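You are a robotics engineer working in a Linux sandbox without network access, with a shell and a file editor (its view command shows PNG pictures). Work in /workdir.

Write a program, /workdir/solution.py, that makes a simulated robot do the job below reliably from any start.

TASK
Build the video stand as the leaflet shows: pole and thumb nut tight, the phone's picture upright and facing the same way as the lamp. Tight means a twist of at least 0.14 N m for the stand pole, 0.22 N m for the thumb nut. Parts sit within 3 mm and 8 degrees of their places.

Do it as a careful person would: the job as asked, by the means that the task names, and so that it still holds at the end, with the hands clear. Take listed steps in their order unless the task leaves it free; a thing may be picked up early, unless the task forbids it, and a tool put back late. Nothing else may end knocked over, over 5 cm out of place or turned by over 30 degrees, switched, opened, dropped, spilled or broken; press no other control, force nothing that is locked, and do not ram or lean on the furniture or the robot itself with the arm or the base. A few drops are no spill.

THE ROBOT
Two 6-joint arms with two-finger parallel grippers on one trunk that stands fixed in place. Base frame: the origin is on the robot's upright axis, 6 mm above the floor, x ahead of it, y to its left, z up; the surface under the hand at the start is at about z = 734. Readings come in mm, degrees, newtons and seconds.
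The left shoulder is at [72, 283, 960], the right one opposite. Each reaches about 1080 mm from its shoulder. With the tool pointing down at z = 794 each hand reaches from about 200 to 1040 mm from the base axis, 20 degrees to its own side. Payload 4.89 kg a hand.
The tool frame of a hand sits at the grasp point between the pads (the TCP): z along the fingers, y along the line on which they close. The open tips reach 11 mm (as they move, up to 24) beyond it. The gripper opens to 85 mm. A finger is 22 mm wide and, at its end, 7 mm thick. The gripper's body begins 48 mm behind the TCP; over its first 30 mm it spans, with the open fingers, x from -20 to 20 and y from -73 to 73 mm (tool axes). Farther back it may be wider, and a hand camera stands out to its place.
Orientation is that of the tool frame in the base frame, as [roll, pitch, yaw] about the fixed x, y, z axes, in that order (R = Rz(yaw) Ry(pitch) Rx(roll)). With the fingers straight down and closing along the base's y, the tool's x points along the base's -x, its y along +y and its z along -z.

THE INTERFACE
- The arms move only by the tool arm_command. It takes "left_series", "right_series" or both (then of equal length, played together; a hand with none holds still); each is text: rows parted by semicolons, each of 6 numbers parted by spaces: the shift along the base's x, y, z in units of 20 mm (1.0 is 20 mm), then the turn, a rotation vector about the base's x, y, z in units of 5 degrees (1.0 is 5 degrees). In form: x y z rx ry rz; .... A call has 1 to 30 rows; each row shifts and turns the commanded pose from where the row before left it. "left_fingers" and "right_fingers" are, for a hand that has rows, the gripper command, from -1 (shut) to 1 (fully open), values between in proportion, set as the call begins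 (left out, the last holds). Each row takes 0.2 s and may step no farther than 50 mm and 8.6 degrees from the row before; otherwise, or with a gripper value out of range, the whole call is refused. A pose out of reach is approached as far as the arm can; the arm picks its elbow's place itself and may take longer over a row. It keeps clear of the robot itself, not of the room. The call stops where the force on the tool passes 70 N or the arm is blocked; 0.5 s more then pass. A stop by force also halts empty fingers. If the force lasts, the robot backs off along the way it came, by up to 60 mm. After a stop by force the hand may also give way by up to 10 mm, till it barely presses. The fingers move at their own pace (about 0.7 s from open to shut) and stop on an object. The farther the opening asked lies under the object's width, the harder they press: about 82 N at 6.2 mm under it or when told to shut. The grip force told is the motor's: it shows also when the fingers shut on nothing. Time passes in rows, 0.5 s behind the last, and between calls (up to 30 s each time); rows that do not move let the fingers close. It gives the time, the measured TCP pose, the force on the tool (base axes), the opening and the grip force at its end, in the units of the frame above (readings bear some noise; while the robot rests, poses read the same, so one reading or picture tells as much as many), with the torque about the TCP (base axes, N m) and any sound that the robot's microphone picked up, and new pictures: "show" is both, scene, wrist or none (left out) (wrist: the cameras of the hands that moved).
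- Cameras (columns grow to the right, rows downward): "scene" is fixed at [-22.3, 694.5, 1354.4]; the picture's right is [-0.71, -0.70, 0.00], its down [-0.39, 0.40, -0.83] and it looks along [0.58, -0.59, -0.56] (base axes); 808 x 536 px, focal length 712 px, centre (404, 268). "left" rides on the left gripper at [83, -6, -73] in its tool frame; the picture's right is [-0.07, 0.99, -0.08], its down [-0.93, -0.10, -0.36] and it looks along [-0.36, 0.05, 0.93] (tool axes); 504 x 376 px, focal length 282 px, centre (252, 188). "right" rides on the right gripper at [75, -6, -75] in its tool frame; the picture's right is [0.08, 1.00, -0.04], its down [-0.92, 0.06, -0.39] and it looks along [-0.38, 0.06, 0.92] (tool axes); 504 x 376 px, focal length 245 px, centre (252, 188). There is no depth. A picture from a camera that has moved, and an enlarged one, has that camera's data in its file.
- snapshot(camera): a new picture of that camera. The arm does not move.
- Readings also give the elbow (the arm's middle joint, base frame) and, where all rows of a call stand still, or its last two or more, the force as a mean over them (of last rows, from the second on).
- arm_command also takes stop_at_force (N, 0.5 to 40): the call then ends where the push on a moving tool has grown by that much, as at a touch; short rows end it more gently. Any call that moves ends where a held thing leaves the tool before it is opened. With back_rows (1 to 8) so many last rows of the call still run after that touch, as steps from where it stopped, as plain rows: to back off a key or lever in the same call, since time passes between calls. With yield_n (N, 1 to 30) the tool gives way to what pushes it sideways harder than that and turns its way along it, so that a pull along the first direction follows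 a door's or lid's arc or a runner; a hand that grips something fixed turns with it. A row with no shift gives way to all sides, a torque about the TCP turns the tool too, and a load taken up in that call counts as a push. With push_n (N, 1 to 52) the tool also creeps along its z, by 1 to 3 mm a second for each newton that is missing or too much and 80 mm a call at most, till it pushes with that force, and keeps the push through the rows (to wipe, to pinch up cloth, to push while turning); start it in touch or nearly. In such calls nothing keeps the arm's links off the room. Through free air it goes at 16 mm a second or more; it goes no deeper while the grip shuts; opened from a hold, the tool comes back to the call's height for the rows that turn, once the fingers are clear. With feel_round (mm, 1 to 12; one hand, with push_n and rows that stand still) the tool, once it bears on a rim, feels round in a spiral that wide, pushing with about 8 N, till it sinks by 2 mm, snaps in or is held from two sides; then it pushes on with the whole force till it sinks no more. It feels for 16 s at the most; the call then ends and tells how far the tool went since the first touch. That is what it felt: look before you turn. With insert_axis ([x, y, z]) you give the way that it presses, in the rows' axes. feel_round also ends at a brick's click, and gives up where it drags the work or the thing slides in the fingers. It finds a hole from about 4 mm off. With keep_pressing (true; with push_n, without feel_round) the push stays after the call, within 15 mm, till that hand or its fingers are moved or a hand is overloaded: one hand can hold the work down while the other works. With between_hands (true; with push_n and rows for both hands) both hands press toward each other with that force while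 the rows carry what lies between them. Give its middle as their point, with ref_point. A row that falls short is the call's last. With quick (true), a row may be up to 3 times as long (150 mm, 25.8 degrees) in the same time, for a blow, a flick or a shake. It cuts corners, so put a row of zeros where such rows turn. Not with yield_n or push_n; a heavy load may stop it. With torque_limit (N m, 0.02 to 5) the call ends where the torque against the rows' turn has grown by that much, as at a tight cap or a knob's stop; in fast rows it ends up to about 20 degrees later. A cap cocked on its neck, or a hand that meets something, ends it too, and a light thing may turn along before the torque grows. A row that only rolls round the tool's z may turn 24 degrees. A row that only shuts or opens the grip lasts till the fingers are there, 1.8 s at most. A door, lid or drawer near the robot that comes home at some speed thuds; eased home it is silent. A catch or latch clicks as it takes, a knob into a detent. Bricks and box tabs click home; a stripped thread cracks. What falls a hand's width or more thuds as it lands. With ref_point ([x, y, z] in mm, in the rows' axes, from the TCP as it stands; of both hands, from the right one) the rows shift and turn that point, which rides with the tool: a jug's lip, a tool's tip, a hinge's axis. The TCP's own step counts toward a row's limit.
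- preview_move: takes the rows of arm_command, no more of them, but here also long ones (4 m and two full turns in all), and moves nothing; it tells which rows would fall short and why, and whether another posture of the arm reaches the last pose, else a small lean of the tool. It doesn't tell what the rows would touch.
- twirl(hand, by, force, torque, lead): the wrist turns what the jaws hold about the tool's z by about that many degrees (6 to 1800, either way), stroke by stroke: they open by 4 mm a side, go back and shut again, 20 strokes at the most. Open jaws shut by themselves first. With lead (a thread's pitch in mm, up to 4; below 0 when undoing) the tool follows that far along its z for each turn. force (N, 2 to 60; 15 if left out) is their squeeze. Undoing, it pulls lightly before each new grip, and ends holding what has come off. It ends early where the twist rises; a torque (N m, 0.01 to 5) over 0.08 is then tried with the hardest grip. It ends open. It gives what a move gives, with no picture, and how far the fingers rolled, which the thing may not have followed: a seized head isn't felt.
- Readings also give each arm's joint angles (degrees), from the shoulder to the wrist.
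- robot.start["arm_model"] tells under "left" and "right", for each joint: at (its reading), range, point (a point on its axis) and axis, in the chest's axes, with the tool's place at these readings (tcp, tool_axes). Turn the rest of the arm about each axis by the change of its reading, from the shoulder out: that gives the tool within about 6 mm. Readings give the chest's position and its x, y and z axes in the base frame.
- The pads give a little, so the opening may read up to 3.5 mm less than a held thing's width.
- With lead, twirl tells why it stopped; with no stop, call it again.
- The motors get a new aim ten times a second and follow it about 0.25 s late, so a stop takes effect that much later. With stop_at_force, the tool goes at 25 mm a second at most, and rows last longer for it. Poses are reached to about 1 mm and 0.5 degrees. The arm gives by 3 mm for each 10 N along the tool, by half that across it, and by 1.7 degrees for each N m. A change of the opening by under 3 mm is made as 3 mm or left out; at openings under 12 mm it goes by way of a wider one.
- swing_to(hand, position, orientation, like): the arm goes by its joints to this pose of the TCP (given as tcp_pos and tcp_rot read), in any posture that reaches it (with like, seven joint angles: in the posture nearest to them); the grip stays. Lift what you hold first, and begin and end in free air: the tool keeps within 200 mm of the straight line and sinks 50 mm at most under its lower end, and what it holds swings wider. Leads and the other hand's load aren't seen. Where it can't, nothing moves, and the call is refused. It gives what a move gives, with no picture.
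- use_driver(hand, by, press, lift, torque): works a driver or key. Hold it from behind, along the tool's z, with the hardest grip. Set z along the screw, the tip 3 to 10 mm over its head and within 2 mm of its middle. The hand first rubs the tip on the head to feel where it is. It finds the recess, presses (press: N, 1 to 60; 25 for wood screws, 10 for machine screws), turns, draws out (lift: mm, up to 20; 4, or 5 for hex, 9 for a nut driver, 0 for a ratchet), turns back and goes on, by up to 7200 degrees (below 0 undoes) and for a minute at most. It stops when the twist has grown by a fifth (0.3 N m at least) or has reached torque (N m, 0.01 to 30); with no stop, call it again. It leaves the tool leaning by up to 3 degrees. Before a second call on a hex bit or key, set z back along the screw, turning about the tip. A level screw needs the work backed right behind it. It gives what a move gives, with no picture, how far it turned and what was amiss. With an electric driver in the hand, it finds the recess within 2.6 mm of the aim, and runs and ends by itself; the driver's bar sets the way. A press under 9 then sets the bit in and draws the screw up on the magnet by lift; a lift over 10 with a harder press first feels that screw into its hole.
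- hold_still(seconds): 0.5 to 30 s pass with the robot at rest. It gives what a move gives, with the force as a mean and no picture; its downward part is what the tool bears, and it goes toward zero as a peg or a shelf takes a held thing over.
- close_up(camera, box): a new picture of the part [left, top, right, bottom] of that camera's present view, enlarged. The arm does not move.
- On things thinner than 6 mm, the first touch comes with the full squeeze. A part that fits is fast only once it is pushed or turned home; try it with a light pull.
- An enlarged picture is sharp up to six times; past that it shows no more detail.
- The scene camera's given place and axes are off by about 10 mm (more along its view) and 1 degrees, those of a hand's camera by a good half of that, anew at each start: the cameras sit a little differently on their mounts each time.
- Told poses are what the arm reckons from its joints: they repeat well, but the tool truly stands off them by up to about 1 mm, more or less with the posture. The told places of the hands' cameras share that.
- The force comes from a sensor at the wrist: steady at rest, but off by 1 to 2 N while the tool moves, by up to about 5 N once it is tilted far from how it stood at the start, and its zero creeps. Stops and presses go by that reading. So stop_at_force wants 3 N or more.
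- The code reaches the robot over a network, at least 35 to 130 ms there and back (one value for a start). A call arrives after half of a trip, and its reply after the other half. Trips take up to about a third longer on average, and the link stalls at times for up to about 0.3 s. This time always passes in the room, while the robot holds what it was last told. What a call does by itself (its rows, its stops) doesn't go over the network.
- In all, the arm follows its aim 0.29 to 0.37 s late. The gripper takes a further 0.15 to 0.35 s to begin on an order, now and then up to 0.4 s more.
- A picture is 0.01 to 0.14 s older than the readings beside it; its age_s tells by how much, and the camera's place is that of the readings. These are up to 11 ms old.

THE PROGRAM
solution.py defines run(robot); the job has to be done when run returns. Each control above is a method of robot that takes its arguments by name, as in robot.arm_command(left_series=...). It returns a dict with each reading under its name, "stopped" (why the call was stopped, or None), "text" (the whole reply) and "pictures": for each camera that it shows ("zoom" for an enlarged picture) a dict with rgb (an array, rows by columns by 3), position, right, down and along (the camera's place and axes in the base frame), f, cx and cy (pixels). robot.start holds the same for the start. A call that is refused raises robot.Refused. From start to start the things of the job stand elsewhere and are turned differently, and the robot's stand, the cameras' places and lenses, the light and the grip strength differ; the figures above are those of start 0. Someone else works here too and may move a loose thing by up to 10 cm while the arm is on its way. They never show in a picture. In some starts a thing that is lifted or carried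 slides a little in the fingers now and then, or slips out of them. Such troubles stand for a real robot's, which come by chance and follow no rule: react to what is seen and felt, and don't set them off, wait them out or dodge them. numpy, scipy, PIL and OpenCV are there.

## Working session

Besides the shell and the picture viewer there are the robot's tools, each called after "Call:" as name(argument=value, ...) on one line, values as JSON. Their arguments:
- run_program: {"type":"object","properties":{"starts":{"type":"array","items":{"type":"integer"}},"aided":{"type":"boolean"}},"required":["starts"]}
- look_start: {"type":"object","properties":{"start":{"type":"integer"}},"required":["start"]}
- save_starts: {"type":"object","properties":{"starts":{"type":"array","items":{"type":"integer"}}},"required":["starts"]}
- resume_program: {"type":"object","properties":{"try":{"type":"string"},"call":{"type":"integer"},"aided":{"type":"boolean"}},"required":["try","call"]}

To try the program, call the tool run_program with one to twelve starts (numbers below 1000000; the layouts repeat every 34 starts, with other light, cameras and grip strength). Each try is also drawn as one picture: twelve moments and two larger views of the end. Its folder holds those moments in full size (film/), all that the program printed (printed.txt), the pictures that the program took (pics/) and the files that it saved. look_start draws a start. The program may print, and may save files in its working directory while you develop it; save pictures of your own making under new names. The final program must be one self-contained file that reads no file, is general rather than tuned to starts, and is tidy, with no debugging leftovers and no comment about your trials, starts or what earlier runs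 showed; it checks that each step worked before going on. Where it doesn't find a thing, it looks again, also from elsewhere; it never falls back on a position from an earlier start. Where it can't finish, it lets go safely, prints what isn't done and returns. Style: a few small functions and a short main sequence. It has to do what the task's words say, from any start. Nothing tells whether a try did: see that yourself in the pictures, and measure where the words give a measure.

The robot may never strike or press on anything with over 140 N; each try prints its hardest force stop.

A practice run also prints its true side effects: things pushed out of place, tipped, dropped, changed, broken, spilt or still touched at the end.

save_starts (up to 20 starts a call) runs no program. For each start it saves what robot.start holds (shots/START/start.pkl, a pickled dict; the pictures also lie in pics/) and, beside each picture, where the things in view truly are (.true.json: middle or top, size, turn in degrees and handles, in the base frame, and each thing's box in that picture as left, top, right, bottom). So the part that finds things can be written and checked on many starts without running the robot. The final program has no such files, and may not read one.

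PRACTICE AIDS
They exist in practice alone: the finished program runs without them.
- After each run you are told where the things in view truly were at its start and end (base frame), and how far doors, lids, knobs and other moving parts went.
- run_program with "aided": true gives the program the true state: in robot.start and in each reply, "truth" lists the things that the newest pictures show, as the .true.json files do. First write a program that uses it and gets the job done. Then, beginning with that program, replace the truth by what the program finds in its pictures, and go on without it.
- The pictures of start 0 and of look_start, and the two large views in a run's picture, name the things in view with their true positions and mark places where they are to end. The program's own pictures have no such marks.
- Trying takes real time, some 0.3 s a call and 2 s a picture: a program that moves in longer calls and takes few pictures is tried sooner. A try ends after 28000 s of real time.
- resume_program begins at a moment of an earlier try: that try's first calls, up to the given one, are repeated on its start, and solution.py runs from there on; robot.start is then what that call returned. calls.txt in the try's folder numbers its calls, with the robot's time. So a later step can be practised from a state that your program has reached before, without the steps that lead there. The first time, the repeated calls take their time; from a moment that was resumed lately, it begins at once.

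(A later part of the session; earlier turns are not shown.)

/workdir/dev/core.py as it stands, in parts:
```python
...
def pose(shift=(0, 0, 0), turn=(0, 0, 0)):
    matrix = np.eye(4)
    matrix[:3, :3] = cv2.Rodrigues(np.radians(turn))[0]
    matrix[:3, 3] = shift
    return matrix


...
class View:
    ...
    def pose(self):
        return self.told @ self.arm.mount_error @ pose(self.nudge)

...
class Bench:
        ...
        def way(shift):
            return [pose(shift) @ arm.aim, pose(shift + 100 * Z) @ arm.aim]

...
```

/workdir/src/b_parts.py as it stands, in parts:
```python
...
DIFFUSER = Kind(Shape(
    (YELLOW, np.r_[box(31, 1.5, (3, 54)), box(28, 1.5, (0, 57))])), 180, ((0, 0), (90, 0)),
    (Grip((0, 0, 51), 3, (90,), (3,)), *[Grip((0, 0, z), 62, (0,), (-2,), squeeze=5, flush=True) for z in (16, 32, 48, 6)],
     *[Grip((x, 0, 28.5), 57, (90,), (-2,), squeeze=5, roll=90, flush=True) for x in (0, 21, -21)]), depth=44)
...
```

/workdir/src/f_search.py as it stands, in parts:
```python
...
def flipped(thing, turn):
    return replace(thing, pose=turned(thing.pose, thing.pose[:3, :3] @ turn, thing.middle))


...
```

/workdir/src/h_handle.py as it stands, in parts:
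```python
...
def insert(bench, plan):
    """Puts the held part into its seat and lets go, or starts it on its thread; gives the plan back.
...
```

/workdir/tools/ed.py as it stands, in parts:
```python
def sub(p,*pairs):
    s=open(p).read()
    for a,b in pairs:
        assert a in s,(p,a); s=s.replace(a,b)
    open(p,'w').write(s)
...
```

```bash
cd /workdir && cat build.sh && cat src/f_search.py
```

```text
#!/bin/bash
# build.sh            -> final program;  build.sh dev [main]  -> with logging hooks (and another main)
cd /workdir
python - "$@" <<'PY'
import sys,glob
files=sorted(glob.glob('src/*.py'))
core="\n\n\n".join(open(f).read().strip("\n") for f in files)+"\n"
open('dev/core.py','w').write(core+"\n\n"+open('dev/hooks.py').read())
out=core
if len(sys.argv)>1:
    for f in ['dev/hooks.py']+[f'dev/{n}.py' for n in sys.argv[2:]]: out+="\n\n"+open(f).read()
open('solution.py','w').write(out)
compile(out,'solution.py','exec')
PY
python -c "import runpy; runpy.run_path('/workdir/solution.py')['run']" || echo BUILD BROKEN
# ---------------------------------------------------------------- finding things

LIKELY = 0.25       # the least likeness at which a thing counts as seen
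SURE = 0.38         # the likeness from which no better pose is sought
WORK_AREA = (-480, -220), (480, 290)
TABLE_AREA = (-650, -220), (650, 440)
LEAFLET_AREA = (-100, 170), (300, 380)
ROUNDS = (8, 6, 4, 3, 2, 1.5)


def find_board(bench):
    """A first pose of the board, from the beige that the cameras see from high up; gives the views that this took."""
    xs, ys = np.mgrid[100:1000:3, -600:600:3]
    plane, views = np.dstack([xs, ys, np.full(xs.shape, TABLE_ABOUT + BOARD_TOP)]), []
    for ahead, aside in (580, 180), (430, 220), (700, 300):
        for arm in bench.arms:
            target = np.array([ahead, aside * arm.sign, TABLE_ABOUT])
            bench.travel(arm, vantages(arm, target, (0,), (5, 15), (560, 500, 450)))
            views.append(bench.wide_view(arm, 500))
        beige = sum(view.sample(BEIGE, view.project(plane)).astype(int) for view in views) > 0
        labels = ndimage.label(ndimage.binary_opening(beige, iterations=3))[0]
        sizes = np.bincount(labels[labels > 0], minlength=1)
        centre, sides, yaw = cv2.minAreaRect(plane[sizes[labels] > sizes.max() / 5][:, :2].astype(np.float32))
        if np.allclose(sorted(sides, reverse=True), 2 * BOARD_HALF, rtol=0.2):
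            yaw = (yaw + 90 * (sides[0] < sides[1])) % 180 - 180
            bench.board.pose, bench.board.size = pose((*centre, TABLE_ABOUT), Z * yaw), max(sides) / 2 / BOARD_HALF[0]
            return views
    raise Setback("the work board is nowhere to be seen")


def sweep(bench, bearings, aside=200):
    """Wide views of each half of the board and the table round it."""
    views = []
    for arm in bench.arms:
        bench.park(bench.other(arm))
        target, distance = put(bench.board.pose, np.array([-aside * arm.sign, 15, 0])), 1.5 * arm.focal
        for bearing in np.multiply(bearings, -arm.sign) + heading(bench.board.pose) + 90:
            if bench.travel(arm, vantages(arm, target, (bearing,), (27, 18, 9), (distance, distance + 50))):
                views.append(bench.wide_view(arm, distance))
    return views


def calibrate(bench, views):
    """Finds the board, the size of the set and how the cameras truly sit on the hands."""
    outline = replace(bench.board, kind=BOARD_OUTLINE)
    fit([[outline]], views, [], (30, 24, 18, 12, 8), calibrate=True)
    bench.board = replace(outline, kind=BOARD)
    fit([[bench.board]], views, [], (8, 6, 6, 4, 4, 3, 2, 1.5), calibrate=True)
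    for part in bench.parts:
        part.size = bench.board.size


def grid_over(bench, low, high):
    """Points over a stretch of the table, given by two corners in the board's frame."""
    points = np.moveaxis(np.mgrid[low[0]:high[0]:3, low[1]:high[1]:3, 0:1], 0, -1)
    return bench.ground(put(bench.board.pose, points)) + np.arange(3, 72, 3)[:, None] * Z


def ledges(bench):
    """The stretches on which a fallen part may lie, with their heights: the table with its sockets, and the stand."""
    tops = [put(inv(bench.board.pose) @ part.frame, part.shape.hulls[0].points) for part in bench.things()
            if part.fitted and part.kind in (FOOT, BAR, CRADLE)]
    return [(TABLE_AREA, (0, 6, 12))] + [((top.min(0) - 50, top.max(0) + 50), [top[:, 2].max() - BOARD_TOP]) for top in tops]


def flipped(thing, turn):
    return replace(thing, pose=turned(thing.pose, thing.pose[:3, :3] @ turn, thing.middle))


def settled(bench, views, guess):
    """The guess fitted to the pictures, in its tilt unless another is clearly better, with its likeness."""
    kept, free, others = replace(guess), replace(guess), bench.things()
    return best_first([(fit([[kept]], views, others, ROUNDS, level=[kept])[0], kept),
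                       (fit([[free]], views, others, ROUNDS[:3] + ROUNDS)[0] - 0.04, free)])[0]


def bettered(settle, score, thing):
    """A poor match, settled anew from poses round about it, since what has fallen may lean anyhow."""
    best = score, thing
    for angle in (25, 42, 16) if score < SURE else ():
        axes, last = (X, Y, Z, -X, -Y, -Z), best[1]
        guessed = [flipped(last, turn) for turn in (*np.multiply(axes, angle), *thing.kind.twins)]
        guessed += [replace(last, pose=last.pose @ pose(12 * axis)) for axis in axes]
        best = best_first([best, *map(settle, guessed)])[0]
    return best if best[0] > max(score, LIKELY) + 0.05 else (score, thing)


def rough_match(bench, thing, blob, views, levels):
    """The quick score of the thing in the blob, with the best guesses at its pose and the views that show it."""
    middle = blob.mean(0)
    views = [view for view in views if view.shows(middle[None], [])[0]]
    views = sorted(views, key=lambda view: norm(view.eye - middle) / view.focal)[:5]
    beneath = thinned(np.unique(bench.ground(blob).round(), axis=0), 500)
    places = np.vstack([beneath + level * Z for level in levels])
    ranked = best_first(guess for tilt in thing.kind.rests for guess in guesses(thing, tilt, views, places))
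    return ranked[0][0] / (len(views) + 1), [guess for score, guess in ranked[:4] if score > -50 * len(views)], views


def match(bench, views, levels, guess):
    """The guess fitted to the views, with its likeness; that is less if it lies at none of these heights."""
    score, thing = settled(bench, views, guess)
    height = bench.height(put(thing.frame, thing.shape.corners)).min()
    return score * (1 - 0.3 * ramp(min(abs(height - level) for level in levels), 4, 10)), thing


def resting(bench, views, guess):
    """The guess fitted to the views, with its likeness; that is void if it floats or is sunk into the ground."""
    score, thing = settled(bench, views, guess)
    points = put(thing.frame, thing.shape.cloud)
    gaps = [other.shape.gap(put(inv(other.frame), points)).min() for other in bench.things() if other.name != thing.name]
    height = bench.height(points).min()
    return score * ramp(max(-height, min(height, *gaps)), 10, 4), thing


def search(bench, wanted, views, stretch, levels=(0,)):
    """Gives a pose to each missing one of the wanted things that the views show, from the largest to the smallest."""
    wanted, grid = [thing for thing in wanted if thing.pose is None], grid_over(bench, *stretch) + levels[0] * Z
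    chosen = lru_cache(partial(coloured, views, grid))
    for thing in sorted(wanted, key=lambda thing: -thing.shape.radius):
        colours, length = (thing.shape.colours[0], *thing.kind.clues), extent(thing.shape.hulls[0].points)
        large = [blob for colour in colours for blob in blobs(colour, views, grid, chosen(colour), bench.things())
                 if extent(blob) > 0.35 * length]
        rough = best_first(rough_match(bench, thing, blob, views, levels) for blob in large[:12])
        if found := [(*match(bench, near, levels, guess), near) for _, guessed, near in rough[:3] for guess in guessed]:
            score, best, near = best_first(found)[0]
            score, best = bettered(partial(match, bench, near, levels), score, best)
            thing.pose = best.pose if score > LIKELY else None


def survey(bench):
    """Finds the board, the leaflet and the parts, looking again from elsewhere while any is missing."""
    views = find_board(bench) + sweep(bench, (0, 90, 180, -90))
    calibrate(bench, views)
    for bearings in (), (45, -45), (135, -135):
        views += sweep(bench, bearings) if bearings else []
        search(bench, [bench.leaflet], views, LEAFLET_AREA)
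        search(bench, bench.parts, views, WORK_AREA)
        if all(thing.pose is not None for thing in (bench.leaflet, *bench.parts)):
            break
    fit([[thing] for thing in bench.things(bench.leaflet)], views, bench.things(), (3, 2, 1.5), True, level=bench.parts)


def go_and_see(bench, arm, points, eyes, slants, distance, share=0.55):
    """Takes the hand's camera to where it sees that share of the points, from another side than those eyes do."""
    middle, other = points.mean(0), bench.other(arm)
    bodies = [(thing.shape, thing.frame) for thing in bench.things()
              if thing.shape.gap(put(inv(thing.frame), points)).max() > 1] + [(other.hand, other.tool)]

    def good(tool):
        eye = (tool @ arm.mount)[:3, 3]
        return (all(45 < angle_between(eye - middle, taken - middle) < 140 for taken in eyes)
                and in_sight(points, eye, bodies).mean() > share)
    bearings = np.multiply((-45, -15, -75, 15, -105, 45, -135, 90, 135, 180), arm.sign)
    bench.set_fingers(arm, OPEN)
    return bench.travel(arm, filter(good, vantages(arm, middle, bearings, slants, (distance, distance + 90))))


def close_views(bench, thing):
    """Two enlarged views of the thing from different sides, by the nearer hand if it can."""
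    views, points, radius = [], put(thing.frame, thinned(thing.shape.cloud, 60)), thing.shape.radius
    for arm in sorted(bench.arms, key=lambda arm: -arm.sign * thing.middle[1]):
        while len(views) < 2 and not arm.busy and go_and_see(
                bench, arm, points, [view.eye for view in views], (50, 30), 170 + radius):
            views.append(bench.close_view(arm, thing.middle, 2 * radius + 40))
    return views


def phone_marks(bench, phone, views):
    """How well the phone's faces bear out its pose.

    Its picture has a warm sky over dark hills, and its green back has two lenses in an upper corner.
    """
    def warmth(xs, side, z):
        points, seen = put(phone.frame, np.array([(x, 4.3 * side, z) for x in xs])), []
        for view in views:
            if unit(view.eye - phone.middle) @ phone.pose[:3, 1] * side > 0.2:
                columns, rows = view.project(points[view.shows(points, bench.things(bench.parts[-1]))]).round().astype(int).T
                seen += [(red - green) / (red + green) for red, green, _ in view.blurred(0.8)[rows, columns] + 10.0]
        return np.mean(seen) if seen else np.nan
    sky, hills = (warmth((-52, -36, 36, 52), -1, z) for z in (50, 14))
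    lenses, blank, back = warmth((-52, -36), 1, 50), warmth((-15, 36, 52), 1, 50), warmth((-40, 0, 40), 1, 32)
    return np.nansum([sky, sky - hills, -back, lenses - blank, 0.03 * phone.pose[2, 2]])


def sight(bench, thing, least):
    """Measures the thing's pose from near by and gives the views; where it isn't there, its place is forgotten."""
    if thing.pose is None:
        return []
    views = close_views(bench, thing)
    settle = partial(resting, bench, views)
    score, best = bettered(settle, *best_first(settle(flipped(thing, turn)) for turn in (0 * Z, *thing.kind.twins))[0])
    if thing.kind is PHONE:
        best = max((flipped(best, axis * 180) for axis in (0 * Z, Z, X, Y)), key=lambda way: phone_marks(bench, way, views))
    thing.pose = best.pose if score > least else None
    return views


def seek(bench, thing, last):
    """Searches for the thing from ever new sides, on its seat and round its last pose; gives close views of it."""
    seat = pose(Z * 3) @ thing.seats()[0] if thing.parent and thing.parent.fitted else None
    for attempt, guess in enumerate([None, seat, last, None, None, None, None], 1):
        thing.pose = guess
        if guess is None:
            views = sweep(bench, np.array([0, 100, -100]) + 25 * attempt, 200 if attempt % 2 else 380)
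            for ledge in ledges(bench)[::1 if attempt % 2 else -1]:
                search(bench, [thing], views, *ledge)
        views = sight(bench, thing, LIKELY - 0.01 * attempt)
        if thing.pose is not None:
            return views
        for view in views:
            view.arm.barred.append(view.told @ inv(view.arm.mount))
    raise Setback(f"the {thing.name} is nowhere to be seen")


def locate(bench, thing):
    """Sights the thing and gives the views; where it no longer takes up the same room, it is sought anew.

    The diffuser's ends look alike: where it has toppled, the lower one is that which is nearer to where it stood.
    """
    last = replace(thing)
    views = sight(bench, thing, LIKELY)
    if thing.pose is None or thing.shape.gap(put(inv(last.frame) @ thing.frame, thing.shape.corners)).max() > 12:
        views = seek(bench, thing, last.pose)
        if thing.kind is DIFFUSER and abs(thing.pose[2, 2]) < 0.7 and last.pose is not None:
            thing.pose = min(thing.pose, flipped(thing, X * 180).pose, key=lambda way: norm((way - last.pose)[:2, 3]))
    return views


def locate_tower(bench, tower):
    """Finds which way parts that are plugged into one another lean; the lowest comes first."""
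    for part in tower:
        part.pose, part.fitted = part.seats()[0], False
    views, pivot = close_views(bench, tower[len(tower) // 2]), tower[0].pose[:3, 3]
    tilts = [put(pose(turn=Z * bearing), X * angle) for angle in (6, 14, 22) for bearing in range(0, 360, 30)]
    guessed = [[replace(part, pose=turned(part.pose, tilt, pivot)) for part in tower] for tilt in tilts]
    for part, seen in zip(tower, max(guessed, key=lambda group: fit([group], views, bench.things(*tower) + group, ROUNDS))):
        part.pose = seen.pose


def locate_bar(bench, bar):
    """Measures the stand's place and turn by its bar; tells whether that is still about where it was."""
    views, axle = close_views(bench, bar), bar.pose[:3, 3]
    spin = max(range(-80, 81, 2), key=lambda spin: sum(
        view.agreement(replace(bar, pose=turned(bar.pose, Z * spin, axle)), axle[None], axle) for view in views) - abs(spin) / 20)
    for part in bench.stand(bar):
        part.pose = turned(part.pose, Z * spin, axle)
    return fit([bench.stand(bar)], views, bench.things(), ROUNDS, level=[bar])[0] > LIKELY


def locate_stand(bench):
    """Measures where the foot is by now, with all that is fitted to it."""
    foot, pole, bar, *_ = bench.parts
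    if bar.fitted and locate_bar(bench, bar):
        return
    locate(bench, foot)
    for part in bench.stand(foot)[:0:-1]:
        part.pose = pose((pole.seats()[0] - pole.pose)[:3, 3]) @ part.pose
    if bar.fitted:
        locate_bar(bench, bar)
```

```bash
cd /workdir && cat src/i_main.py && cat src/b_parts.py
```

```text
# ---------------------------------------------------------------- the job

def neighbours(bench, part, within):
    """The loose parts near this one, the nearest first."""
    gaps = {thing: thing.shape.gap(put(inv(thing.frame) @ part.frame, part.shape.cloud)).min()
            for thing in bench.things(bench.board, bench.leaflet, part) if not thing.fitted}
    return sorted((thing for thing in gaps if gaps[thing] < within), key=gaps.get)


def in_the_way(bench, part):
    """The neighbours without which the part could be moved."""
    def free_without(things):
        cleared = copy(bench)
        cleared.parts = [other for other in bench.parts if other not in things]
        return moving_plan(cleared, part, part.pose)
    near = neighbours(bench, part, 70)
    if not near or not free_without(near):
        return []
    return [thing for thing in near if free_without([thing])] or near


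def move_away(bench, part, upright=False):
    """Sets the part down at a roomy place; tells whether there was a way."""
    locate(bench, part)
    if plan := moving_plan(bench, part, np.eye(4) if upright else part.pose):
        pick_up(bench, part, plan)
        set_down(bench, plan.arm, plan.target)
    return bool(plan)


def make_room(bench, part):
    """Moves a neighbour that is in the way of a grip, or else shoves the part or moves what is in the way of that."""
    if any(move_away(bench, thing) for thing in in_the_way(bench, part)):
        return
    if way := shoving_plan(bench, part):
        shove(bench, part, *way)
    elif not any(move_away(bench, thing) for thing in neighbours(bench, part, 70)):
        raise Setback(f"no grip on the {part.name} is within reach")


def rearrange(bench, part, seats):
    """Lays the part down so that it can be taken better, or makes room if it can't be taken at all."""
    if part.pose[2, 2] < -0.8:
        plan = first_of(moving_plan(bench, part, pose(turn=axis * 90)) for axis in (X, -X, Y, -Y))
    else:
        plan = first_of(staging_plan(bench, part, seats, attitude) for attitude in (np.eye(4), part.pose))
    if not plan or Space(bench, bench.things(part)).beside(hand_shape(plan.opening), part.pose @ inv(plan.hold)) < 3:
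        plan = moving_plan(bench, part, part.pose) or plan
    if plan:
        pick_up(bench, part, plan)
        set_down(bench, plan.arm, plan.target)
    else:
        make_room(bench, part)


def clear_foot(bench):
    """Moves the loose parts away that lie so near the foot that the bar would shut them in."""
    foot, _, bar, *_ = bench.parts
    for thing in neighbours(bench, foot, 22):
        if thing is not bar:
            move_away(bench, thing)


def fetch(bench, part):
    """Gets the part into a hand so that it can be fitted, laying it better first where needed, and gives that plan."""
    if part.misses > 1 and abs(part.pose[2, 2]) < 0.7 and (way := shoving_plan(bench, part)):
        shove(bench, part, *way)
        locate(bench, part)
    for _ in range(4):
        seats = roomiest(bench, part) if part.kind is BAR else part.seats()
        if plan := direct_plan(bench, part, seats):
            pick_up(bench, part, plan)
            return plan
        if (part.kind.symmetry > 90 or part.pose[2, 2] < -0.5) and (relay := relay_plans(bench, part, seats)):
            hand_over(bench, part, *relay)
            return relay[1]
        rearrange(bench, part, seats)
        locate(bench, part)
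    raise Setback(f"the {part.name} can't be taken the way it has to go in")


def put_aside(bench):
    """Lays down what the hands still hold, upright or as it lay; at worst right under where it is."""
    for arm in filter(lambda arm: arm.busy, bench.arms):
        part, space = arm.load, Space(bench, bench.things(arm.load))
        tools = [place @ inv(arm.hold) for attitude in (np.eye(4), arm.source) for place in free_places(bench, part, attitude)]
        for tool in sorted(tools, key=lambda tool: lean(tool) / 10 + strain(space, arm, arm.hand, tool, 25))[:4]:
            with suppress(Setback):
                set_down(bench, arm, tool @ arm.hold)
            if not arm.busy:
                break
        else:
            arm.move(pose(-Z * bench.height(arm.tool[:3, 3])) @ arm.aim, step=5, stop_at_force=TOUCH)
            let_go(arm)


def regrip(bench, part):
    """Takes hold of a part that is partly in its seat already, and gives the plan for that."""
    seat = part.seats()[0]
    part.pose = pose(part.middle - replace(part, pose=seat).middle) @ seat
    if not (plan := direct_plan(bench, part, [seat])):
        raise Setback(f"no grip on the {part.name} is within reach")
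    grasp(bench, part, plan)
    return plan


def draw_down(bench, part):
    """Takes a soft part that sits askew by its sides and draws it onto its seat."""
    arm = regrip(bench, part).arm
    arm.move(pose(-Z * 3) @ part.seats()[0] @ inv(arm.hold), step=1.5, stop_at_force=TOUCH)
    let_go(arm)


def over_seat(part):
    offset = min((part.middle - replace(part, pose=seat).middle for seat in part.seats()), key=norm)
    return norm(offset[:2]) < 7 and abs(offset[2]) < part.kind.depth + 2


def inspect(bench, part):
    """Whether the part sits in its place, wherever the work on it has pushed the stand."""
    locate_stand(bench)
    part.pose = part.seats()[0]
    return sits(bench, part, close_views(bench, part))


def fit_part(bench, part):
    """One try at fitting the part, from wherever it is; tells whether it worked. What clings to its seat is never lifted."""
    views = locate(bench, part)
    begun = over_seat(part)
    if part.kind.torque:
        plan = regrip(bench, part) if begun else insert(bench, fetch(bench, part))
        return screw_tight(bench, part, plan) and inspect(bench, part)
    if begun and sits(bench, part, views):
        return True
    if part.kind is not WINDSCREEN:
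        insert(bench, fetch(bench, part))
        return sits(bench, part, [bench.close_view(arm, part.middle, 2 * part.shape.radius + 40) for arm in bench.arms])
    if begun:
        draw_down(bench, part)
    else:
        insert(bench, fetch(bench, part))
    press_home(bench, part)
    return inspect(bench, part)


def lowest_askew(bench, part):
    """The lowest of the parts that have left their seats, from this one down to the bar, or None."""
    if part.kind in (FOOT, POLE, BAR) or inspect(bench, part):
        return None
    return lowest_askew(bench, part.parent) or part


def take_down(bench, part):
    for _ in range(3):
        with suppress(Setback):
            put_aside(bench)
            if move_away(bench, part, upright=True):
                return
    raise Setback(f"the {part.name} can't be taken off")


def mend(bench, top):
    """Makes sure that the part still sits in its place; what has been knocked askew is taken apart and fitted anew."""
    built = [part for part in bench.parts if part.fitted]
    if lowest := lowest_askew(bench, top):
        print(f"The {lowest.name} has left its place.")
        tower = [lowest]
        for part in built:
            tower += [part] if part.parent in tower else []
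        locate_tower(bench, tower)
        for part in tower[:0:-1]:
            take_down(bench, part)
        for part in tower:
            install(bench, part)


def install(bench, part):
    """Fits the part, or makes sure that it still sits in its place."""
    part.fitted = False
    for arm in bench.arms:
        arm.barred.clear()
    for _ in range(10):
        try:
            if any(arm.busy for arm in bench.arms):
                put_aside(bench)
                mend(bench, part.parent)
            locate_stand(bench)
            if part.kind is BAR:
                clear_foot(bench)
            if fit_part(bench, part):
                return print(f"The {part.name} is in its place.")
            print(f"Trying again: the {part.name} is not fast in its place.")
        except (Setback, bench.robot.Refused) as setback:
            if part.pose is None or not part.parent.fitted:
                raise
            print(f"Trying again: {setback}.")
    raise Setback(f"the {part.name} could not be fitted")


def run(robot):
    bench = Bench(robot)
    topmost = [part for part in bench.parts if not part.kind.torque and all(other.parent is not part for other in bench.parts)]
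    try:
        survey(bench)
        for part in bench.parts[1:] + topmost:
            install(bench, part)
        print("The video stand is built.")
    except Exception as trouble:
        print(f"Stopped: {trouble}. Not fitted:", ", ".join(part.name for part in bench.parts if not part.fitted))
        with suppress(Setback):
            put_aside(bench)
    for arm in 2 * bench.arms:
        bench.park(arm)
# ---------------------------------------------------------------- the parts
# Each model has its origin under its middle or peg, z up and -y to the front. All of a set share one size factor.

DARK, PALE, BEIGE, VIOLET, BLUE, RED, YELLOW, GREEN, ANY = range(9)
ROUND = 15      # the step in which a round part's turn about its own axis is tried
BOARD_HALF, BOARD_TOP = np.array([330, 150]), 12
PEG = box(5.9, 5.9, (0, 11))
BAR_SOCKETS = (-105, 0), (105, 0), (0, -48)
BOARD_SOCKETS = (-268, 90), (-178, 90), (-228, 5), (168, 5), (230, 5)


@dataclass(frozen=True)
class Grip:
    point: tuple            # lies between the pads
    width: float
    yaws: tuple             # lines on which the fingers may close; 0 is the part's x
    depths: tuple           # how far the tips may reach past the point, best first
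    squeeze: float = 8      # how far under the width the fingers are told to go
    roll: float = 0         # 90 where the fingers close along the part's z instead of its y
    flush: bool = False     # whether they come square to the part's face and feel their way down, to catch a thin edge


@dataclass(frozen=True)
class Kind:
    shape: Shape                # the colour of its first solid is what the search goes by
    symmetry: int = 360         # the turn about z after which it looks the same
    rests: tuple = ((0, 0),)    # the tilts about x and y in which it lies still
    grips: tuple = ()
    depth: float = 0            # how far it sinks into or over its seat
    torque: float = 0           # the N m from which it is tight, if it has a thread
    twins: tuple = ()           # turns about its middle after which it looks much the same
    crispness: float = 1        # how clearly its edges show
    clues: tuple = ()           # other colours by which it may be found


def rounded(x, y, z, radius):
    """A plate in the x-z plane with round corners."""
    cuts = radius * (1 - np.sin(np.radians([0, 30, 60, 90])))
    return np.vstack([box(x - a, y, (z[0] + b, z[1] - b)) for a, b in zip(cuts, cuts[::-1])])


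ALL_ROUND = tuple(range(0, 180, ROUND))
ON_ANY_SIDE = (0, 0), (90, 0), (180, 0)

BOARD = Kind(Shape(
    (BEIGE, box(*BOARD_HALF, (0, BOARD_TOP))), (ANY, rod((16, 12), (16, 24), at=(292, 5))),
    (ANY, box(23.5, 11.6, (12, 24), (232, -70))), (ANY, box(72.6, 11.8, (12, 26), (232, 94))),
    (ANY, box(36.5, 7, (12, 24), (168, -110))), *[(ANY, box(15.5, 15.5, (12, 23.5), at)) for at in BOARD_SOCKETS],
    *[(ANY, patch(7.3, 7.3, 23.5, at)) for at in BOARD_SOCKETS]))
BOARD_OUTLINE = Kind(Shape((BEIGE, np.r_[box(*BOARD_HALF, (5, 11.8)), box(*BOARD_HALF - 0.2, (5, 12))])))
LEAFLET = Kind(Shape(
    (RED, spot(9.7, 0.04, (105.5, 45.4))), (YELLOW, spot(9.7, 0.04, (167.5, 45.4))), (DARK, spot(34.2, 0, (105.5, 45.4))),
    (ANY, box(210, (0, 297), (-2, 0)))), rests=((60, 0),))
FOOT = Kind(Shape(
    (DARK, rod((58, 2), (58, 12), (54, 16))), (ANY, rod((4, 16), (4, 26), (3, 28)))), ROUND)
POLE = Kind(Shape(
    (DARK, rod((13.1, 22), (13.1, 50))), (PALE, rod((13, 0), (13, 22))), (PALE, rod((13, 50), (13, 58), (12, 59))),
    (ANY, rod((4, 59), (4, 80), (3, 81)))), ROUND, ((0, 0), (90, 0)),
    (Grip((0, 0, 38), 26, ALL_ROUND, (12, 6, 2), squeeze=26),), depth=10, torque=0.14)
BAR = Kind(Shape(
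    (DARK, rounded(123, (0, 12), (-16, 16), 6)[:, [0, 2, 1]]), (DARK, box(10, (-38, -16), (0, 12))),
    (ANY, box(10, (-58, -38), (0, 12))), (ANY, spot(4.2, 12)),
    *[(ANY, patch(half, half, 12, at)) for at in BAR_SOCKETS for half in (10, 7.2)]),
    grips=tuple(Grip((x, 0, 6), 32, (90,), (4, 2.5)) for x in (26, -26, 45, -45)), depth=22)
NUT = Kind(Shape(
    (RED, rod((15.9, 4), (15.9, 16))), (RED, rod((10, 0), (10, 4))), (ANY, spot(4.3, 16))), ROUND, (*ON_ANY_SIDE, (28, 0)),
    (Grip((0, 0, 10), 31, ALL_ROUND, (5, 3, 1), squeeze=31), Grip((0, 0, 0), 31, ALL_ROUND, (8,))),
    depth=10, torque=0.22, twins=(X * 180,))
RISER = Kind(Shape(
    (BLUE, box(10, 10, (11, 39.5))), (BLUE, PEG), (ANY, patch(7.25, 7.25, 39.5))), 90, ON_ANY_SIDE,
    (Grip((0, 0, 28), 20, (0, 90), (10, 5, 1)),), depth=11)
CRADLE = Kind(Shape(
    (DARK, box(70.4, 8.55, (11, 31.6))), (DARK, PEG), (DARK, patch(67.8, 6, 31.6))), 180, (*ON_ANY_SIDE, (50, 0), (0, 9)),
    (*[Grip((x, 0, 21.3), 17.1, (90,), (7, 3)) for x in (0, 20, -20)],
     *[Grip((x, 0, 21.3), 20.6, (90,), (6, 2, -1), roll=90) for x in (30, -30, 45, -45)]), depth=11)
HOLDER = Kind(Shape(
    (RED, rod((14, 14), (14, 35), (8, 11))), (ANY, spot(11.9, 35)), (RED, box(5.4, 5.4, (1, 11))),
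    (RED, np.r_[box(5.9, 4.9, (1, 11)), box(4.9, 5.9, (1, 11)), box(4.9, 4.9, (0, 11))])), 90, (*ON_ANY_SIDE, (60, 0), (44, 44)),
    (Grip((0, 0, 25), 28, ALL_ROUND, (9, 5, 2)),), depth=11, twins=(Z * 22, Z * 45, Z * 68))
LAMP = Kind(Shape(
    (DARK, box(21, (6, 23.7), (14, 40))), (DARK, box(35, 6, (14, 60))), (DARK, box(35, (-13, 23.7), (11, 14))),
    (DARK, PEG), (DARK, patch(19.6, (7.4, 22.5), 40)), (PALE, box(29.3, (-6.02, -5.99), (17.5, 57.5))),
    *[(DARK, box(4, (-13, -10.5), (14, 60), (x, 0))) for x in (31, -31)],
    *[(DARK, box(1.7, (-10.5, -6), (14, 58), (x, 0))) for x in (33.3, -33.3)]),
    rests=((0, 0), (21, 0), (-31, 0), (93, 0), (-90, 0), (-131, 0), (180, 0), (0, 21), (0, -21), (0, 90), (0, -90)),
    grips=(Grip((0, 0, 40), 70, (0,), (10, 5, 0)), Grip((0, 0, 52), 12, (90,), (9,)),
           *[Grip((x, 0, 35.5), 49, (90,), (8, 4), roll=90) for x in (20, -20)]), depth=11)
MICROPHONE = Kind(Shape(
    (DARK, rod((10, 1), (10, 44))), (PALE, rod((10, 44), (10, 62), (8, 65)))), ROUND, ON_ANY_SIDE,
    (Grip((0, 0, 48), 20, ALL_ROUND, (10, 5, 1)),), depth=18)
BATTERY = Kind(Shape(
    (GREEN, np.r_[box(17.7, 5, (50, 57)), box(16.7, 6, (50, 57)), box(16.7, 5, (50, 58))]),
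    (ANY, np.r_[box(17.7, 5, (0, 50)), box(16.7, 6, (0, 50))])), 180, (*ON_ANY_SIDE, (0, 90)),
    (Grip((0, 0, 46), 35.4, (0,), (6, 2, -1.5, -4)), Grip((0, 0, 46), 12, (90,), (8, -1.5))), depth=24)
DIFFUSER = Kind(Shape(
    (YELLOW, np.r_[box(31, 1.5, (3, 54)), box(28, 1.5, (0, 57))])), 180, ((0, 0), (90, 0)),
    (Grip((0, 0, 51), 3, (90,), (3,)), *[Grip((0, 0, z), 62, (0,), (-2,), squeeze=5, flush=True) for z in (16, 32, 48, 6)],
     *[Grip((x, 0, 28.5), 57, (90,), (-2,), squeeze=5, roll=90, flush=True) for x in (0, 21, -21)]), depth=44)
WINDSCREEN = Kind(Shape(
    (YELLOW, rod((16.5, 0), (16.5, 29), (13, 34), (6, 37)))), ROUND, (*ON_ANY_SIDE, (28, 0)),
    (Grip((0, 0, 25), 33, ALL_ROUND, (8, 4), squeeze=4),), depth=26, crispness=0.7)
PHONE = Kind(Shape(
    (GREEN, rounded(66, 4.2, (0, 64), 7)), (ANY, box(62, (-4.22, -4.19), (3, 61)))), 360, ((0, 0), (90, 0), (-90, 0)),
    (Grip((0, 0, 50), 8.4, (90,), (10,), squeeze=5), *[Grip((x, 0, 32), 64, (90,), (2.5, 1), roll=90) for x in (40, -40)],
     *[Grip((x, 0, 32), 64, (90,), (8, 6), roll=roll) for x in (0, 40, -40) for roll in (78, 102)]),
    depth=14, twins=(Z * 180,), clues=(VIOLET,))


@dataclass(eq=False)
class Thing:
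    name: str
    kind: Kind
    parent: "Thing" = None      # what it is fitted to
    seat: tuple = None          # where its origin then lies on that
    play: int = 360             # the step of the turns about z in which it may sit there
    pose: np.ndarray = None     # None while its place is not known
    size: float = 1.0
    fitted: bool = False
    misses: int = 0             # how often in a row it has not come along when picked up
    doubted: np.ndarray = np.inf        # where its middle was when it last seemed to have been moved

    @property
    def shape(self):
        return self.kind.shape

    @property
    def frame(self):
        """Takes points of the model to the base frame."""
        return self.pose * (self.size, self.size, self.size, 1)

    @property
    def middle(self):
        return put(self.frame, self.shape.middle)

    def seats(self):
        """All poses in which it sits properly on its parent."""
        return [self.parent.pose @ pose(np.multiply(self.seat, self.size), Z * turn) for turn in range(0, 360, self.play)]


def kit():
    """The parts in the leaflet's order."""
    foot = Thing("stand foot", FOOT, fitted=True)
    pole = Thing("stand pole", POLE, foot, (0, 0, 18.2), ROUND)
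    bar = Thing("cross bar", BAR, pole, (0, 0, 59), ROUND)
    nut = Thing("thumb nut", NUT, pole, (0, 0, 71), ROUND)
    lamp_riser = Thing("lamp's riser", RISER, bar, (*BAR_SOCKETS[0], 1), 90)
    mic_riser = Thing("microphone's riser", RISER, bar, (*BAR_SOCKETS[1], 1), 90)
    cradle = Thing("phone cradle", CRADLE, bar, (*BAR_SOCKETS[2], 1), 180)
    holder = Thing("microphone holder", HOLDER, mic_riser, (0, 0, 28.5), 90)
    lamp = Thing("video lamp", LAMP, lamp_riser, (0, 0, 28.5))
    microphone = Thing("microphone", MICROPHONE, holder, (0, 0, 17), ROUND)
    diffuser = Thing("amber diffuser", DIFFUSER, lamp, (0, -8.3, 16), 180)
    battery = Thing("lamp battery", BATTERY, lamp, (0, 15, 16), 180)
    windscreen = Thing("windscreen", WINDSCREEN, microphone, (0, 0, 38.5), ROUND)
    phone = Thing("demo phone", PHONE, cradle, (0, 0, 17.6))
    return [foot, pole, bar, nut, lamp_riser, mic_riser, cradle, holder, lamp, microphone, diffuser, battery,
            windscreen, phone]
```

```bash
cd /workdir && cat tools/ed.py && python - <<'E'
import sys
sys.path.insert(0,'tools')
from ed import sub
sub('src/b_parts.py',('''    doubted: np.ndarray = np.inf        # where its middle was when it last seemed to have been moved
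''','''    sighted: np.ndarray = None  # its pose when it was last located
    doubted: np.ndarray = np.inf        # where its middle was when it last seemed to have been moved
'''))
sub('src/f_search.py',('''        if thing.kind is DIFFUSER and abs(thing.pose[2, 2]) < 0.7 and last.pose is not None:
            thing.pose = min(thing.pose, flipped(thing, X * 180).pose, key=lambda way: norm((way - last.pose)[:2, 3]))
    return views
''','''        if thing.kind is DIFFUSER and abs(thing.pose[2, 2]) < 0.7 and last.sighted is not None:
            thing.pose = min(thing.pose, flipped(thing, X * 180).pose,
                             key=lambda way: norm((way - last.sighted)[:2, 3]) - 100 * way[:2, 2] @ last.pose[:2, 2])
    thing.sighted = thing.pose
    return views
'''))
E
./build.sh; awk 'length>130{print FILENAME": "FNR": "length}' src/*.py; cat src/h_handle.py
```

```text
def sub(p,*pairs):
    s=open(p).read()
    for a,b in pairs:
        assert a in s,(p,a); s=s.replace(a,b)
    open(p,'w').write(s)
def between(p,a,b,new):
    s=open(p).read(); i=s.index(a); j=s.index(b,i) if b else len(s)
    open(p,'w').write(s[:i]+new+s[j:])
src/g_plan.py: 55: 131
src/g_plan.py: 129: 131
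# ---------------------------------------------------------------- handling the parts

HOVER = 26          # how far over its seat's rim a part is measured; it may have slid down in the fingers
TOUCH = 4           # the force at which a lowered part counts as resting
SNUG = 0.08         # the twist, in N m, that tells that a thread is run down
PITCH = 1.25
WRIST_END = 155     # how far the wrist may roll


def let_go(arm, distance=APPROACH):
    arm.load = None
    arm.fingers(wide_enough(arm.opening))
    arm.move(arm.aim @ pose(-Z * distance), step=10)


def skim(arm, gap):
    """Feels a little way down for what lies under the finger tips, and stays that far above it."""
    arm.move(pose(-Z * (gap + 8)) @ arm.aim, step=1, stop_at_force=TOUCH)
    arm.move(pose(Z * gap) @ arm.tool)


def close_on(part, plan):
    arm = plan.arm
    lost = LOST in str(arm.fingers(plan.width - plan.grip.squeeze))
    if lost or part.kind is not WINDSCREEN and not max(plan.width - 4.5, 1) < arm.opening < plan.width + 2:
        let_go(arm)
        raise Setback(f"the fingers missed the {part.name}")
    arm.take(part, plan.hold)


def still_there(bench, arm, part):
    seen, view = replace(part), bench.close_view(arm, part.middle, 2 * part.shape.radius + 30)
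    score, = fit([[seen]], [view], bench.things(), (3, 2, 1.5), level=[seen])
    return score > 0.7 * LIKELY and norm(view.project(seen.middle) - view.project(part.middle)) * view.grain < 4


def grasp(bench, part, plan):
    """Takes hold of the part after a last look; where that has misled before, the guarded approach has to tell."""
    arm, tool = plan.arm, part.pose @ inv(plan.hold)
    bench.set_fingers(arm, plan.opening)
    bench.go(arm, tool @ pose(-Z * APPROACH))
    if norm(part.middle - part.doubted) > 3 and not still_there(bench, arm, part):
        part.doubted = part.middle
        raise Setback(f"the {part.name} is no longer where it was")
    arm.reach(tool @ pose(-Z * (APPROACH - 6)))
    arm.move(arm.aim @ pose(Z * (APPROACH - 6)), stop_at_force=8)
    if not arm.near(tool):
        arm.move(tool @ pose(-Z * APPROACH))
        raise Setback(f"the fingers met something beside the {part.name}")
    if plan.grip.flush:
        skim(arm, 0.2 + (tip_reach(arm.opening) - tip_reach(plan.width)) * tool[2, 2])
        plan.hold = inv(arm.tool) @ part.pose
    close_on(part, plan)


def pick_up(bench, part, plan):
    bench.park(bench.other(plan.arm))
    part.misses += 1
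    grasp(bench, part, plan)
    on_stand = bench.height(part.pose[:3, 3]) > 50
    way_out = part.pose[:3, 2] if angle_between(part.pose[:3, 2], Z) < (35 if on_stand else 11.5) else Z
    plan.arm.move(pose(way_out * max(25, part.kind.depth + 8)) @ plan.arm.aim, step=5, stop_at_force=8)
    part.misses = 0


def hover(bench, arm, target, depth):
    """Brings the held part over the target, and the other hand's camera to where it sees it from another side."""
    part = arm.load
    bench.go(arm, pose(Z * (depth + HOVER)) @ target @ inv(arm.hold))
    low = part.shape.cloud[(part.shape.cloud[:, 2] < 11) & (np.abs(part.shape.cloud[:, 0]) < 40)]
    for share in 0.55, 0.35, 0.15:
        if go_and_see(bench, bench.other(arm), put(part.frame, thinned(low, 60)), [arm.eye], (68, 55), 270, share):
            break


def measure(bench, arm, *groups):
    """Measures how the part sits in the hand, and the groups of things under it, with both hands' cameras.

    The part may have slid or swung between the pads, but it can't lean towards one of them. Gives the views.
    """
    part, others = arm.load, bench.things()
    views = [bench.close_view(each, part.pose[:3, 3] - HOVER / 2 * Z, 1.2 * part.shape.radius + 75) for each in bench.arms]
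    downhill, locked = unit(arm.tool[:3, 1] * arm.tool[2, 1] - Z), np.cross(arm.tool[:3, 1], part.pose[:3, 2])
    taken = arm.tool @ arm.first_hold

    def worth(guess):
        score, = fit([[guess]], views, others, ROUNDS[1:], locked=locked)
        return score - (norm((guess.pose - taken)[:3, 3]) + angle_between(guess.pose[:3, 2], taken[:3, 2])) / 500
    seen = max([replace(part)] + [replace(part, pose=pose(downhill * slide) @ taken) for slide in range(0, 25, 6)], key=worth)
    if min(fit([[seen], *groups], views, others, ROUNDS[1:] + (1, 1), level=bench.parts, locked=locked)) < 0.7 * LIKELY:
        raise Setback(f"the {part.name} and its place don't look as they should")
    part.pose, arm.hold = seen.pose, inv(arm.tool) @ seen.pose
    return views


def lower(arm, target, depth):
    """Lowers the held part straight onto the target; gives how far above that it came to rest."""
    above = pose(Z * (depth + 4)) @ target @ inv(arm.hold)
    arm.reach(above, step=5, stop_at_force=2 * TOUCH)
    if arm.near(above):
        arm.move(pose(-Z * (depth + 7)) @ arm.aim, step=1.5, stop_at_force=TOUCH)
    return (arm.load.pose - target)[2, 3]


def set_down(bench, arm, target):
    part = arm.load
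    hover(bench, arm, target, 10)
    with suppress(Setback):
        measure(bench, arm)
    lower(arm, target, 10)
    let_go(arm)
    part.pose = target


def shove(bench, part, arm, tool, shift):
    bench.park(bench.other(arm))
    bench.set_fingers(arm, 0)
    bench.go(arm, tool @ pose(-Z * APPROACH))
    if not arm.move(tool, stop_at_force=8):
        if part.kind is DIFFUSER:
            skim(arm, 0)
        arm.move(pose(shift) @ arm.aim, step=5, stop_at_force=12)
        part.pose = pose((arm.tool - tool)[:3, 3] * (1, 1, 0) - 5 * unit(shift)) @ part.pose
        arm.move(tool, step=20)
    arm.move(tool @ pose(-Z * APPROACH), step=10)
    arm.barred.append(arm.aim)
    part.misses = 0


def hand_over(bench, part, first, second):
    pick_up(bench, part, first)
    bench.go(first.arm, first.target @ inv(first.hold))
    bench.set_fingers(second.arm, second.opening)
    bench.go(second.arm, part.pose @ inv(second.hold) @ pose(-Z * 2 * APPROACH))
    measure(bench, first.arm)
    grasp(bench, part, second)
    let_go(first.arm, 2 * APPROACH)


def catch_thread(bench, arm, slack):
    """Presses the held part onto its thread and turns it about its own axis.

    Tells whether a light pull is then held back, or loads the hand beyond the slack force that it felt in free air.
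    """
    def clockwise(angle):
        return [turned(arm.aim, -Z * turn, arm.load.middle) for turn in np.linspace(0, angle, int(abs(angle)) // 8 + 2)]
    bench.park(bench.other(arm))
    arm.follow(clockwise(min(0, WRIST_END - 180 - arm.roll)))
    arm.follow(clockwise(180), push_n=6, torque_limit=SNUG)
    arm.ease()
    rest = arm.aim
    arm.move(pose(Z * 4.5) @ rest, step=1)
    if caught := arm.force[2] < slack - 2.5 or (arm.tool - rest)[2, 3] < 1:
        arm.move(rest, step=1)
    return caught


def insert(bench, plan):
    """Puts the held part into its seat and lets go, or starts it on its thread; gives the plan back.

    Where the part lands on the rim, it is measured again and tried a little to the sides; the round holder, whose turn
    shows only at its peg, is tried a little turned instead.
    """
    arm, part = plan.arm, plan.arm.load
    depth = part.kind.depth * part.size
    on_parent, across = inv(part.parent.pose) @ plan.target, 1.3 * plan.hold[1, :3]
    shifts = [pose(shift) for shift in (0 * Z, 0 * Z, np.cross(across, Z), np.cross(Z, across), across, -across)]
    for nudge in [pose(turn=Z * turn) for turn in (0, 5, -5, 0, 10, -10)] if part.kind is HOLDER else shifts:
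        hover(bench, arm, part.parent.pose @ on_parent, depth)
        views = measure(bench, arm, bench.stand(part.parent))
        if not part.kind.torque and 0 < likeness([part.parent], views, bench.things()) < LIKELY / 2:
            raise Setback(f"the {part.parent.name} is no longer where it was")
        above, slack = arm.aim, arm.force[2]
        short = lower(arm, part.parent.pose @ on_parent @ nudge, depth)
        if short < 2.5 and not part.kind.torque:
            let_go(arm)
            return plan
        if short < depth + 2 and part.kind.torque and catch_thread(bench, arm, slack):
            return plan
        arm.move(pose(Z * (above - arm.aim)[2, 3]) @ arm.aim, step=8)
    raise Setback(f"the {part.name} did not go in")


def press_home(bench, part):
    """Pushes the part down onto its seat with the tips of the shut fingers."""
    top = part.seats()[0][:3, 3] + Z * (part.shape.corners[:, 2].max() * part.size + tip_reach(0))
    space, tools = Space(bench, bench.things(part)), [pose(top, Z * yaw) @ pose(turn=X * 180) for yaw in range(0, 360, 30)]
    arm, tool = min(product(bench.arms, tools), key=lambda way: strain(space, way[0], hand_shape(0), way[1], APPROACH))
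    bench.set_fingers(arm, 0)
    bench.go(arm, pose(Z * APPROACH) @ tool)
    arm.move(pose(-Z * 5) @ tool, step=1.5, stop_at_force=TOUCH)
    arm.move(pose(Z * APPROACH) @ tool, step=10)


def on_axis(arm, part):
    """The tool's pose, turned as it is, for a deep grip on the part at the end of its thread."""
    grip = part.kind.grips[0]
    level = (grip.point[2] - grip.depths[0]) * part.size + tip_reach(grip.width * part.size)
    return pose(part.seats()[0][:3, 3] + Z * level, Z * heading(arm.tool)) @ pose(turn=X * 180)


def run_down(bench, arm):
    """Spins the part between the fingers down its thread; tells whether it came to a stop."""
    for _ in range(4):
        if arm.read(bench.robot.twirl(hand=arm.side, by=1800, force=30, torque=SNUG, lead=PITCH))["stopped"]:
            return arm.opening > arm.grip
    return False


def tighten(part, plan, torque, push):
    """Grips hard and turns on in small steps, pressing so that the foot stays put; tells whether that torque was felt.

    It gives up once the fingers have slid so far down that they might rub on something else.
    """
    arm, level = plan.arm, on_axis(plan.arm, part)[2, 3]
    arm.move(pose(Z * (level + 2 - arm.tool[2, 3])) @ arm.aim @ pose(turn=Z * min(0, WRIST_END - 80 - arm.roll)))
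    slack = arm.moment[2]
    close_on(part, plan)
    for _ in range(36):
        arm.follow([arm.aim @ pose(turn=Z * (2 if part.kind is NUT else 1))] * 2, push_n=push)
        tight, sunk = arm.moment[2] - slack > torque, arm.tool[2, 3] < level - 2.5
        if tight or sunk:
            break
    arm.ease()
    arm.load = None
    return tight and not sunk


def screw_tight(bench, part, plan):
    """Sets the hand true to the thread, runs the part down, tightens it and lets go; tells whether it got tight."""
    arm, tight = plan.arm, False
    bench.park(bench.other(arm))
    let_go(arm, 0)
    arm.reach(pose(Z * (part.pose - part.seats()[0])[2, 3]) @ on_axis(arm, part))
    for margin, push in (2.2, 18), (2, 26), (1.65, 16), (1.5, 28), (1.25, 22):
        if not run_down(bench, arm) or (tight := tighten(part, plan, margin * part.kind.torque, push)):
            break
    let_go(arm)
    return tight


def sits(bench, part, views):
    """Whether the views show the part in a seat; if so, it counts as fitted."""
    score, _ = fit([[part], bench.stand(part.parent)], views, bench.things(), ROUNDS[2:] + (1,), level=[part.parent])
    seat = min(part.seats(), key=lambda seat: norm(turn_between(seat, part.pose)))
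    part.fitted = score > 0.7 * LIKELY and alike(part.pose, seat, 2.5, 30) and angle_between(part.pose[:3, 2], Z) < 6
    if part.fitted:
        part.pose = seat if part.kind is BAR else part.seats()[0]
    return part.fitted
```

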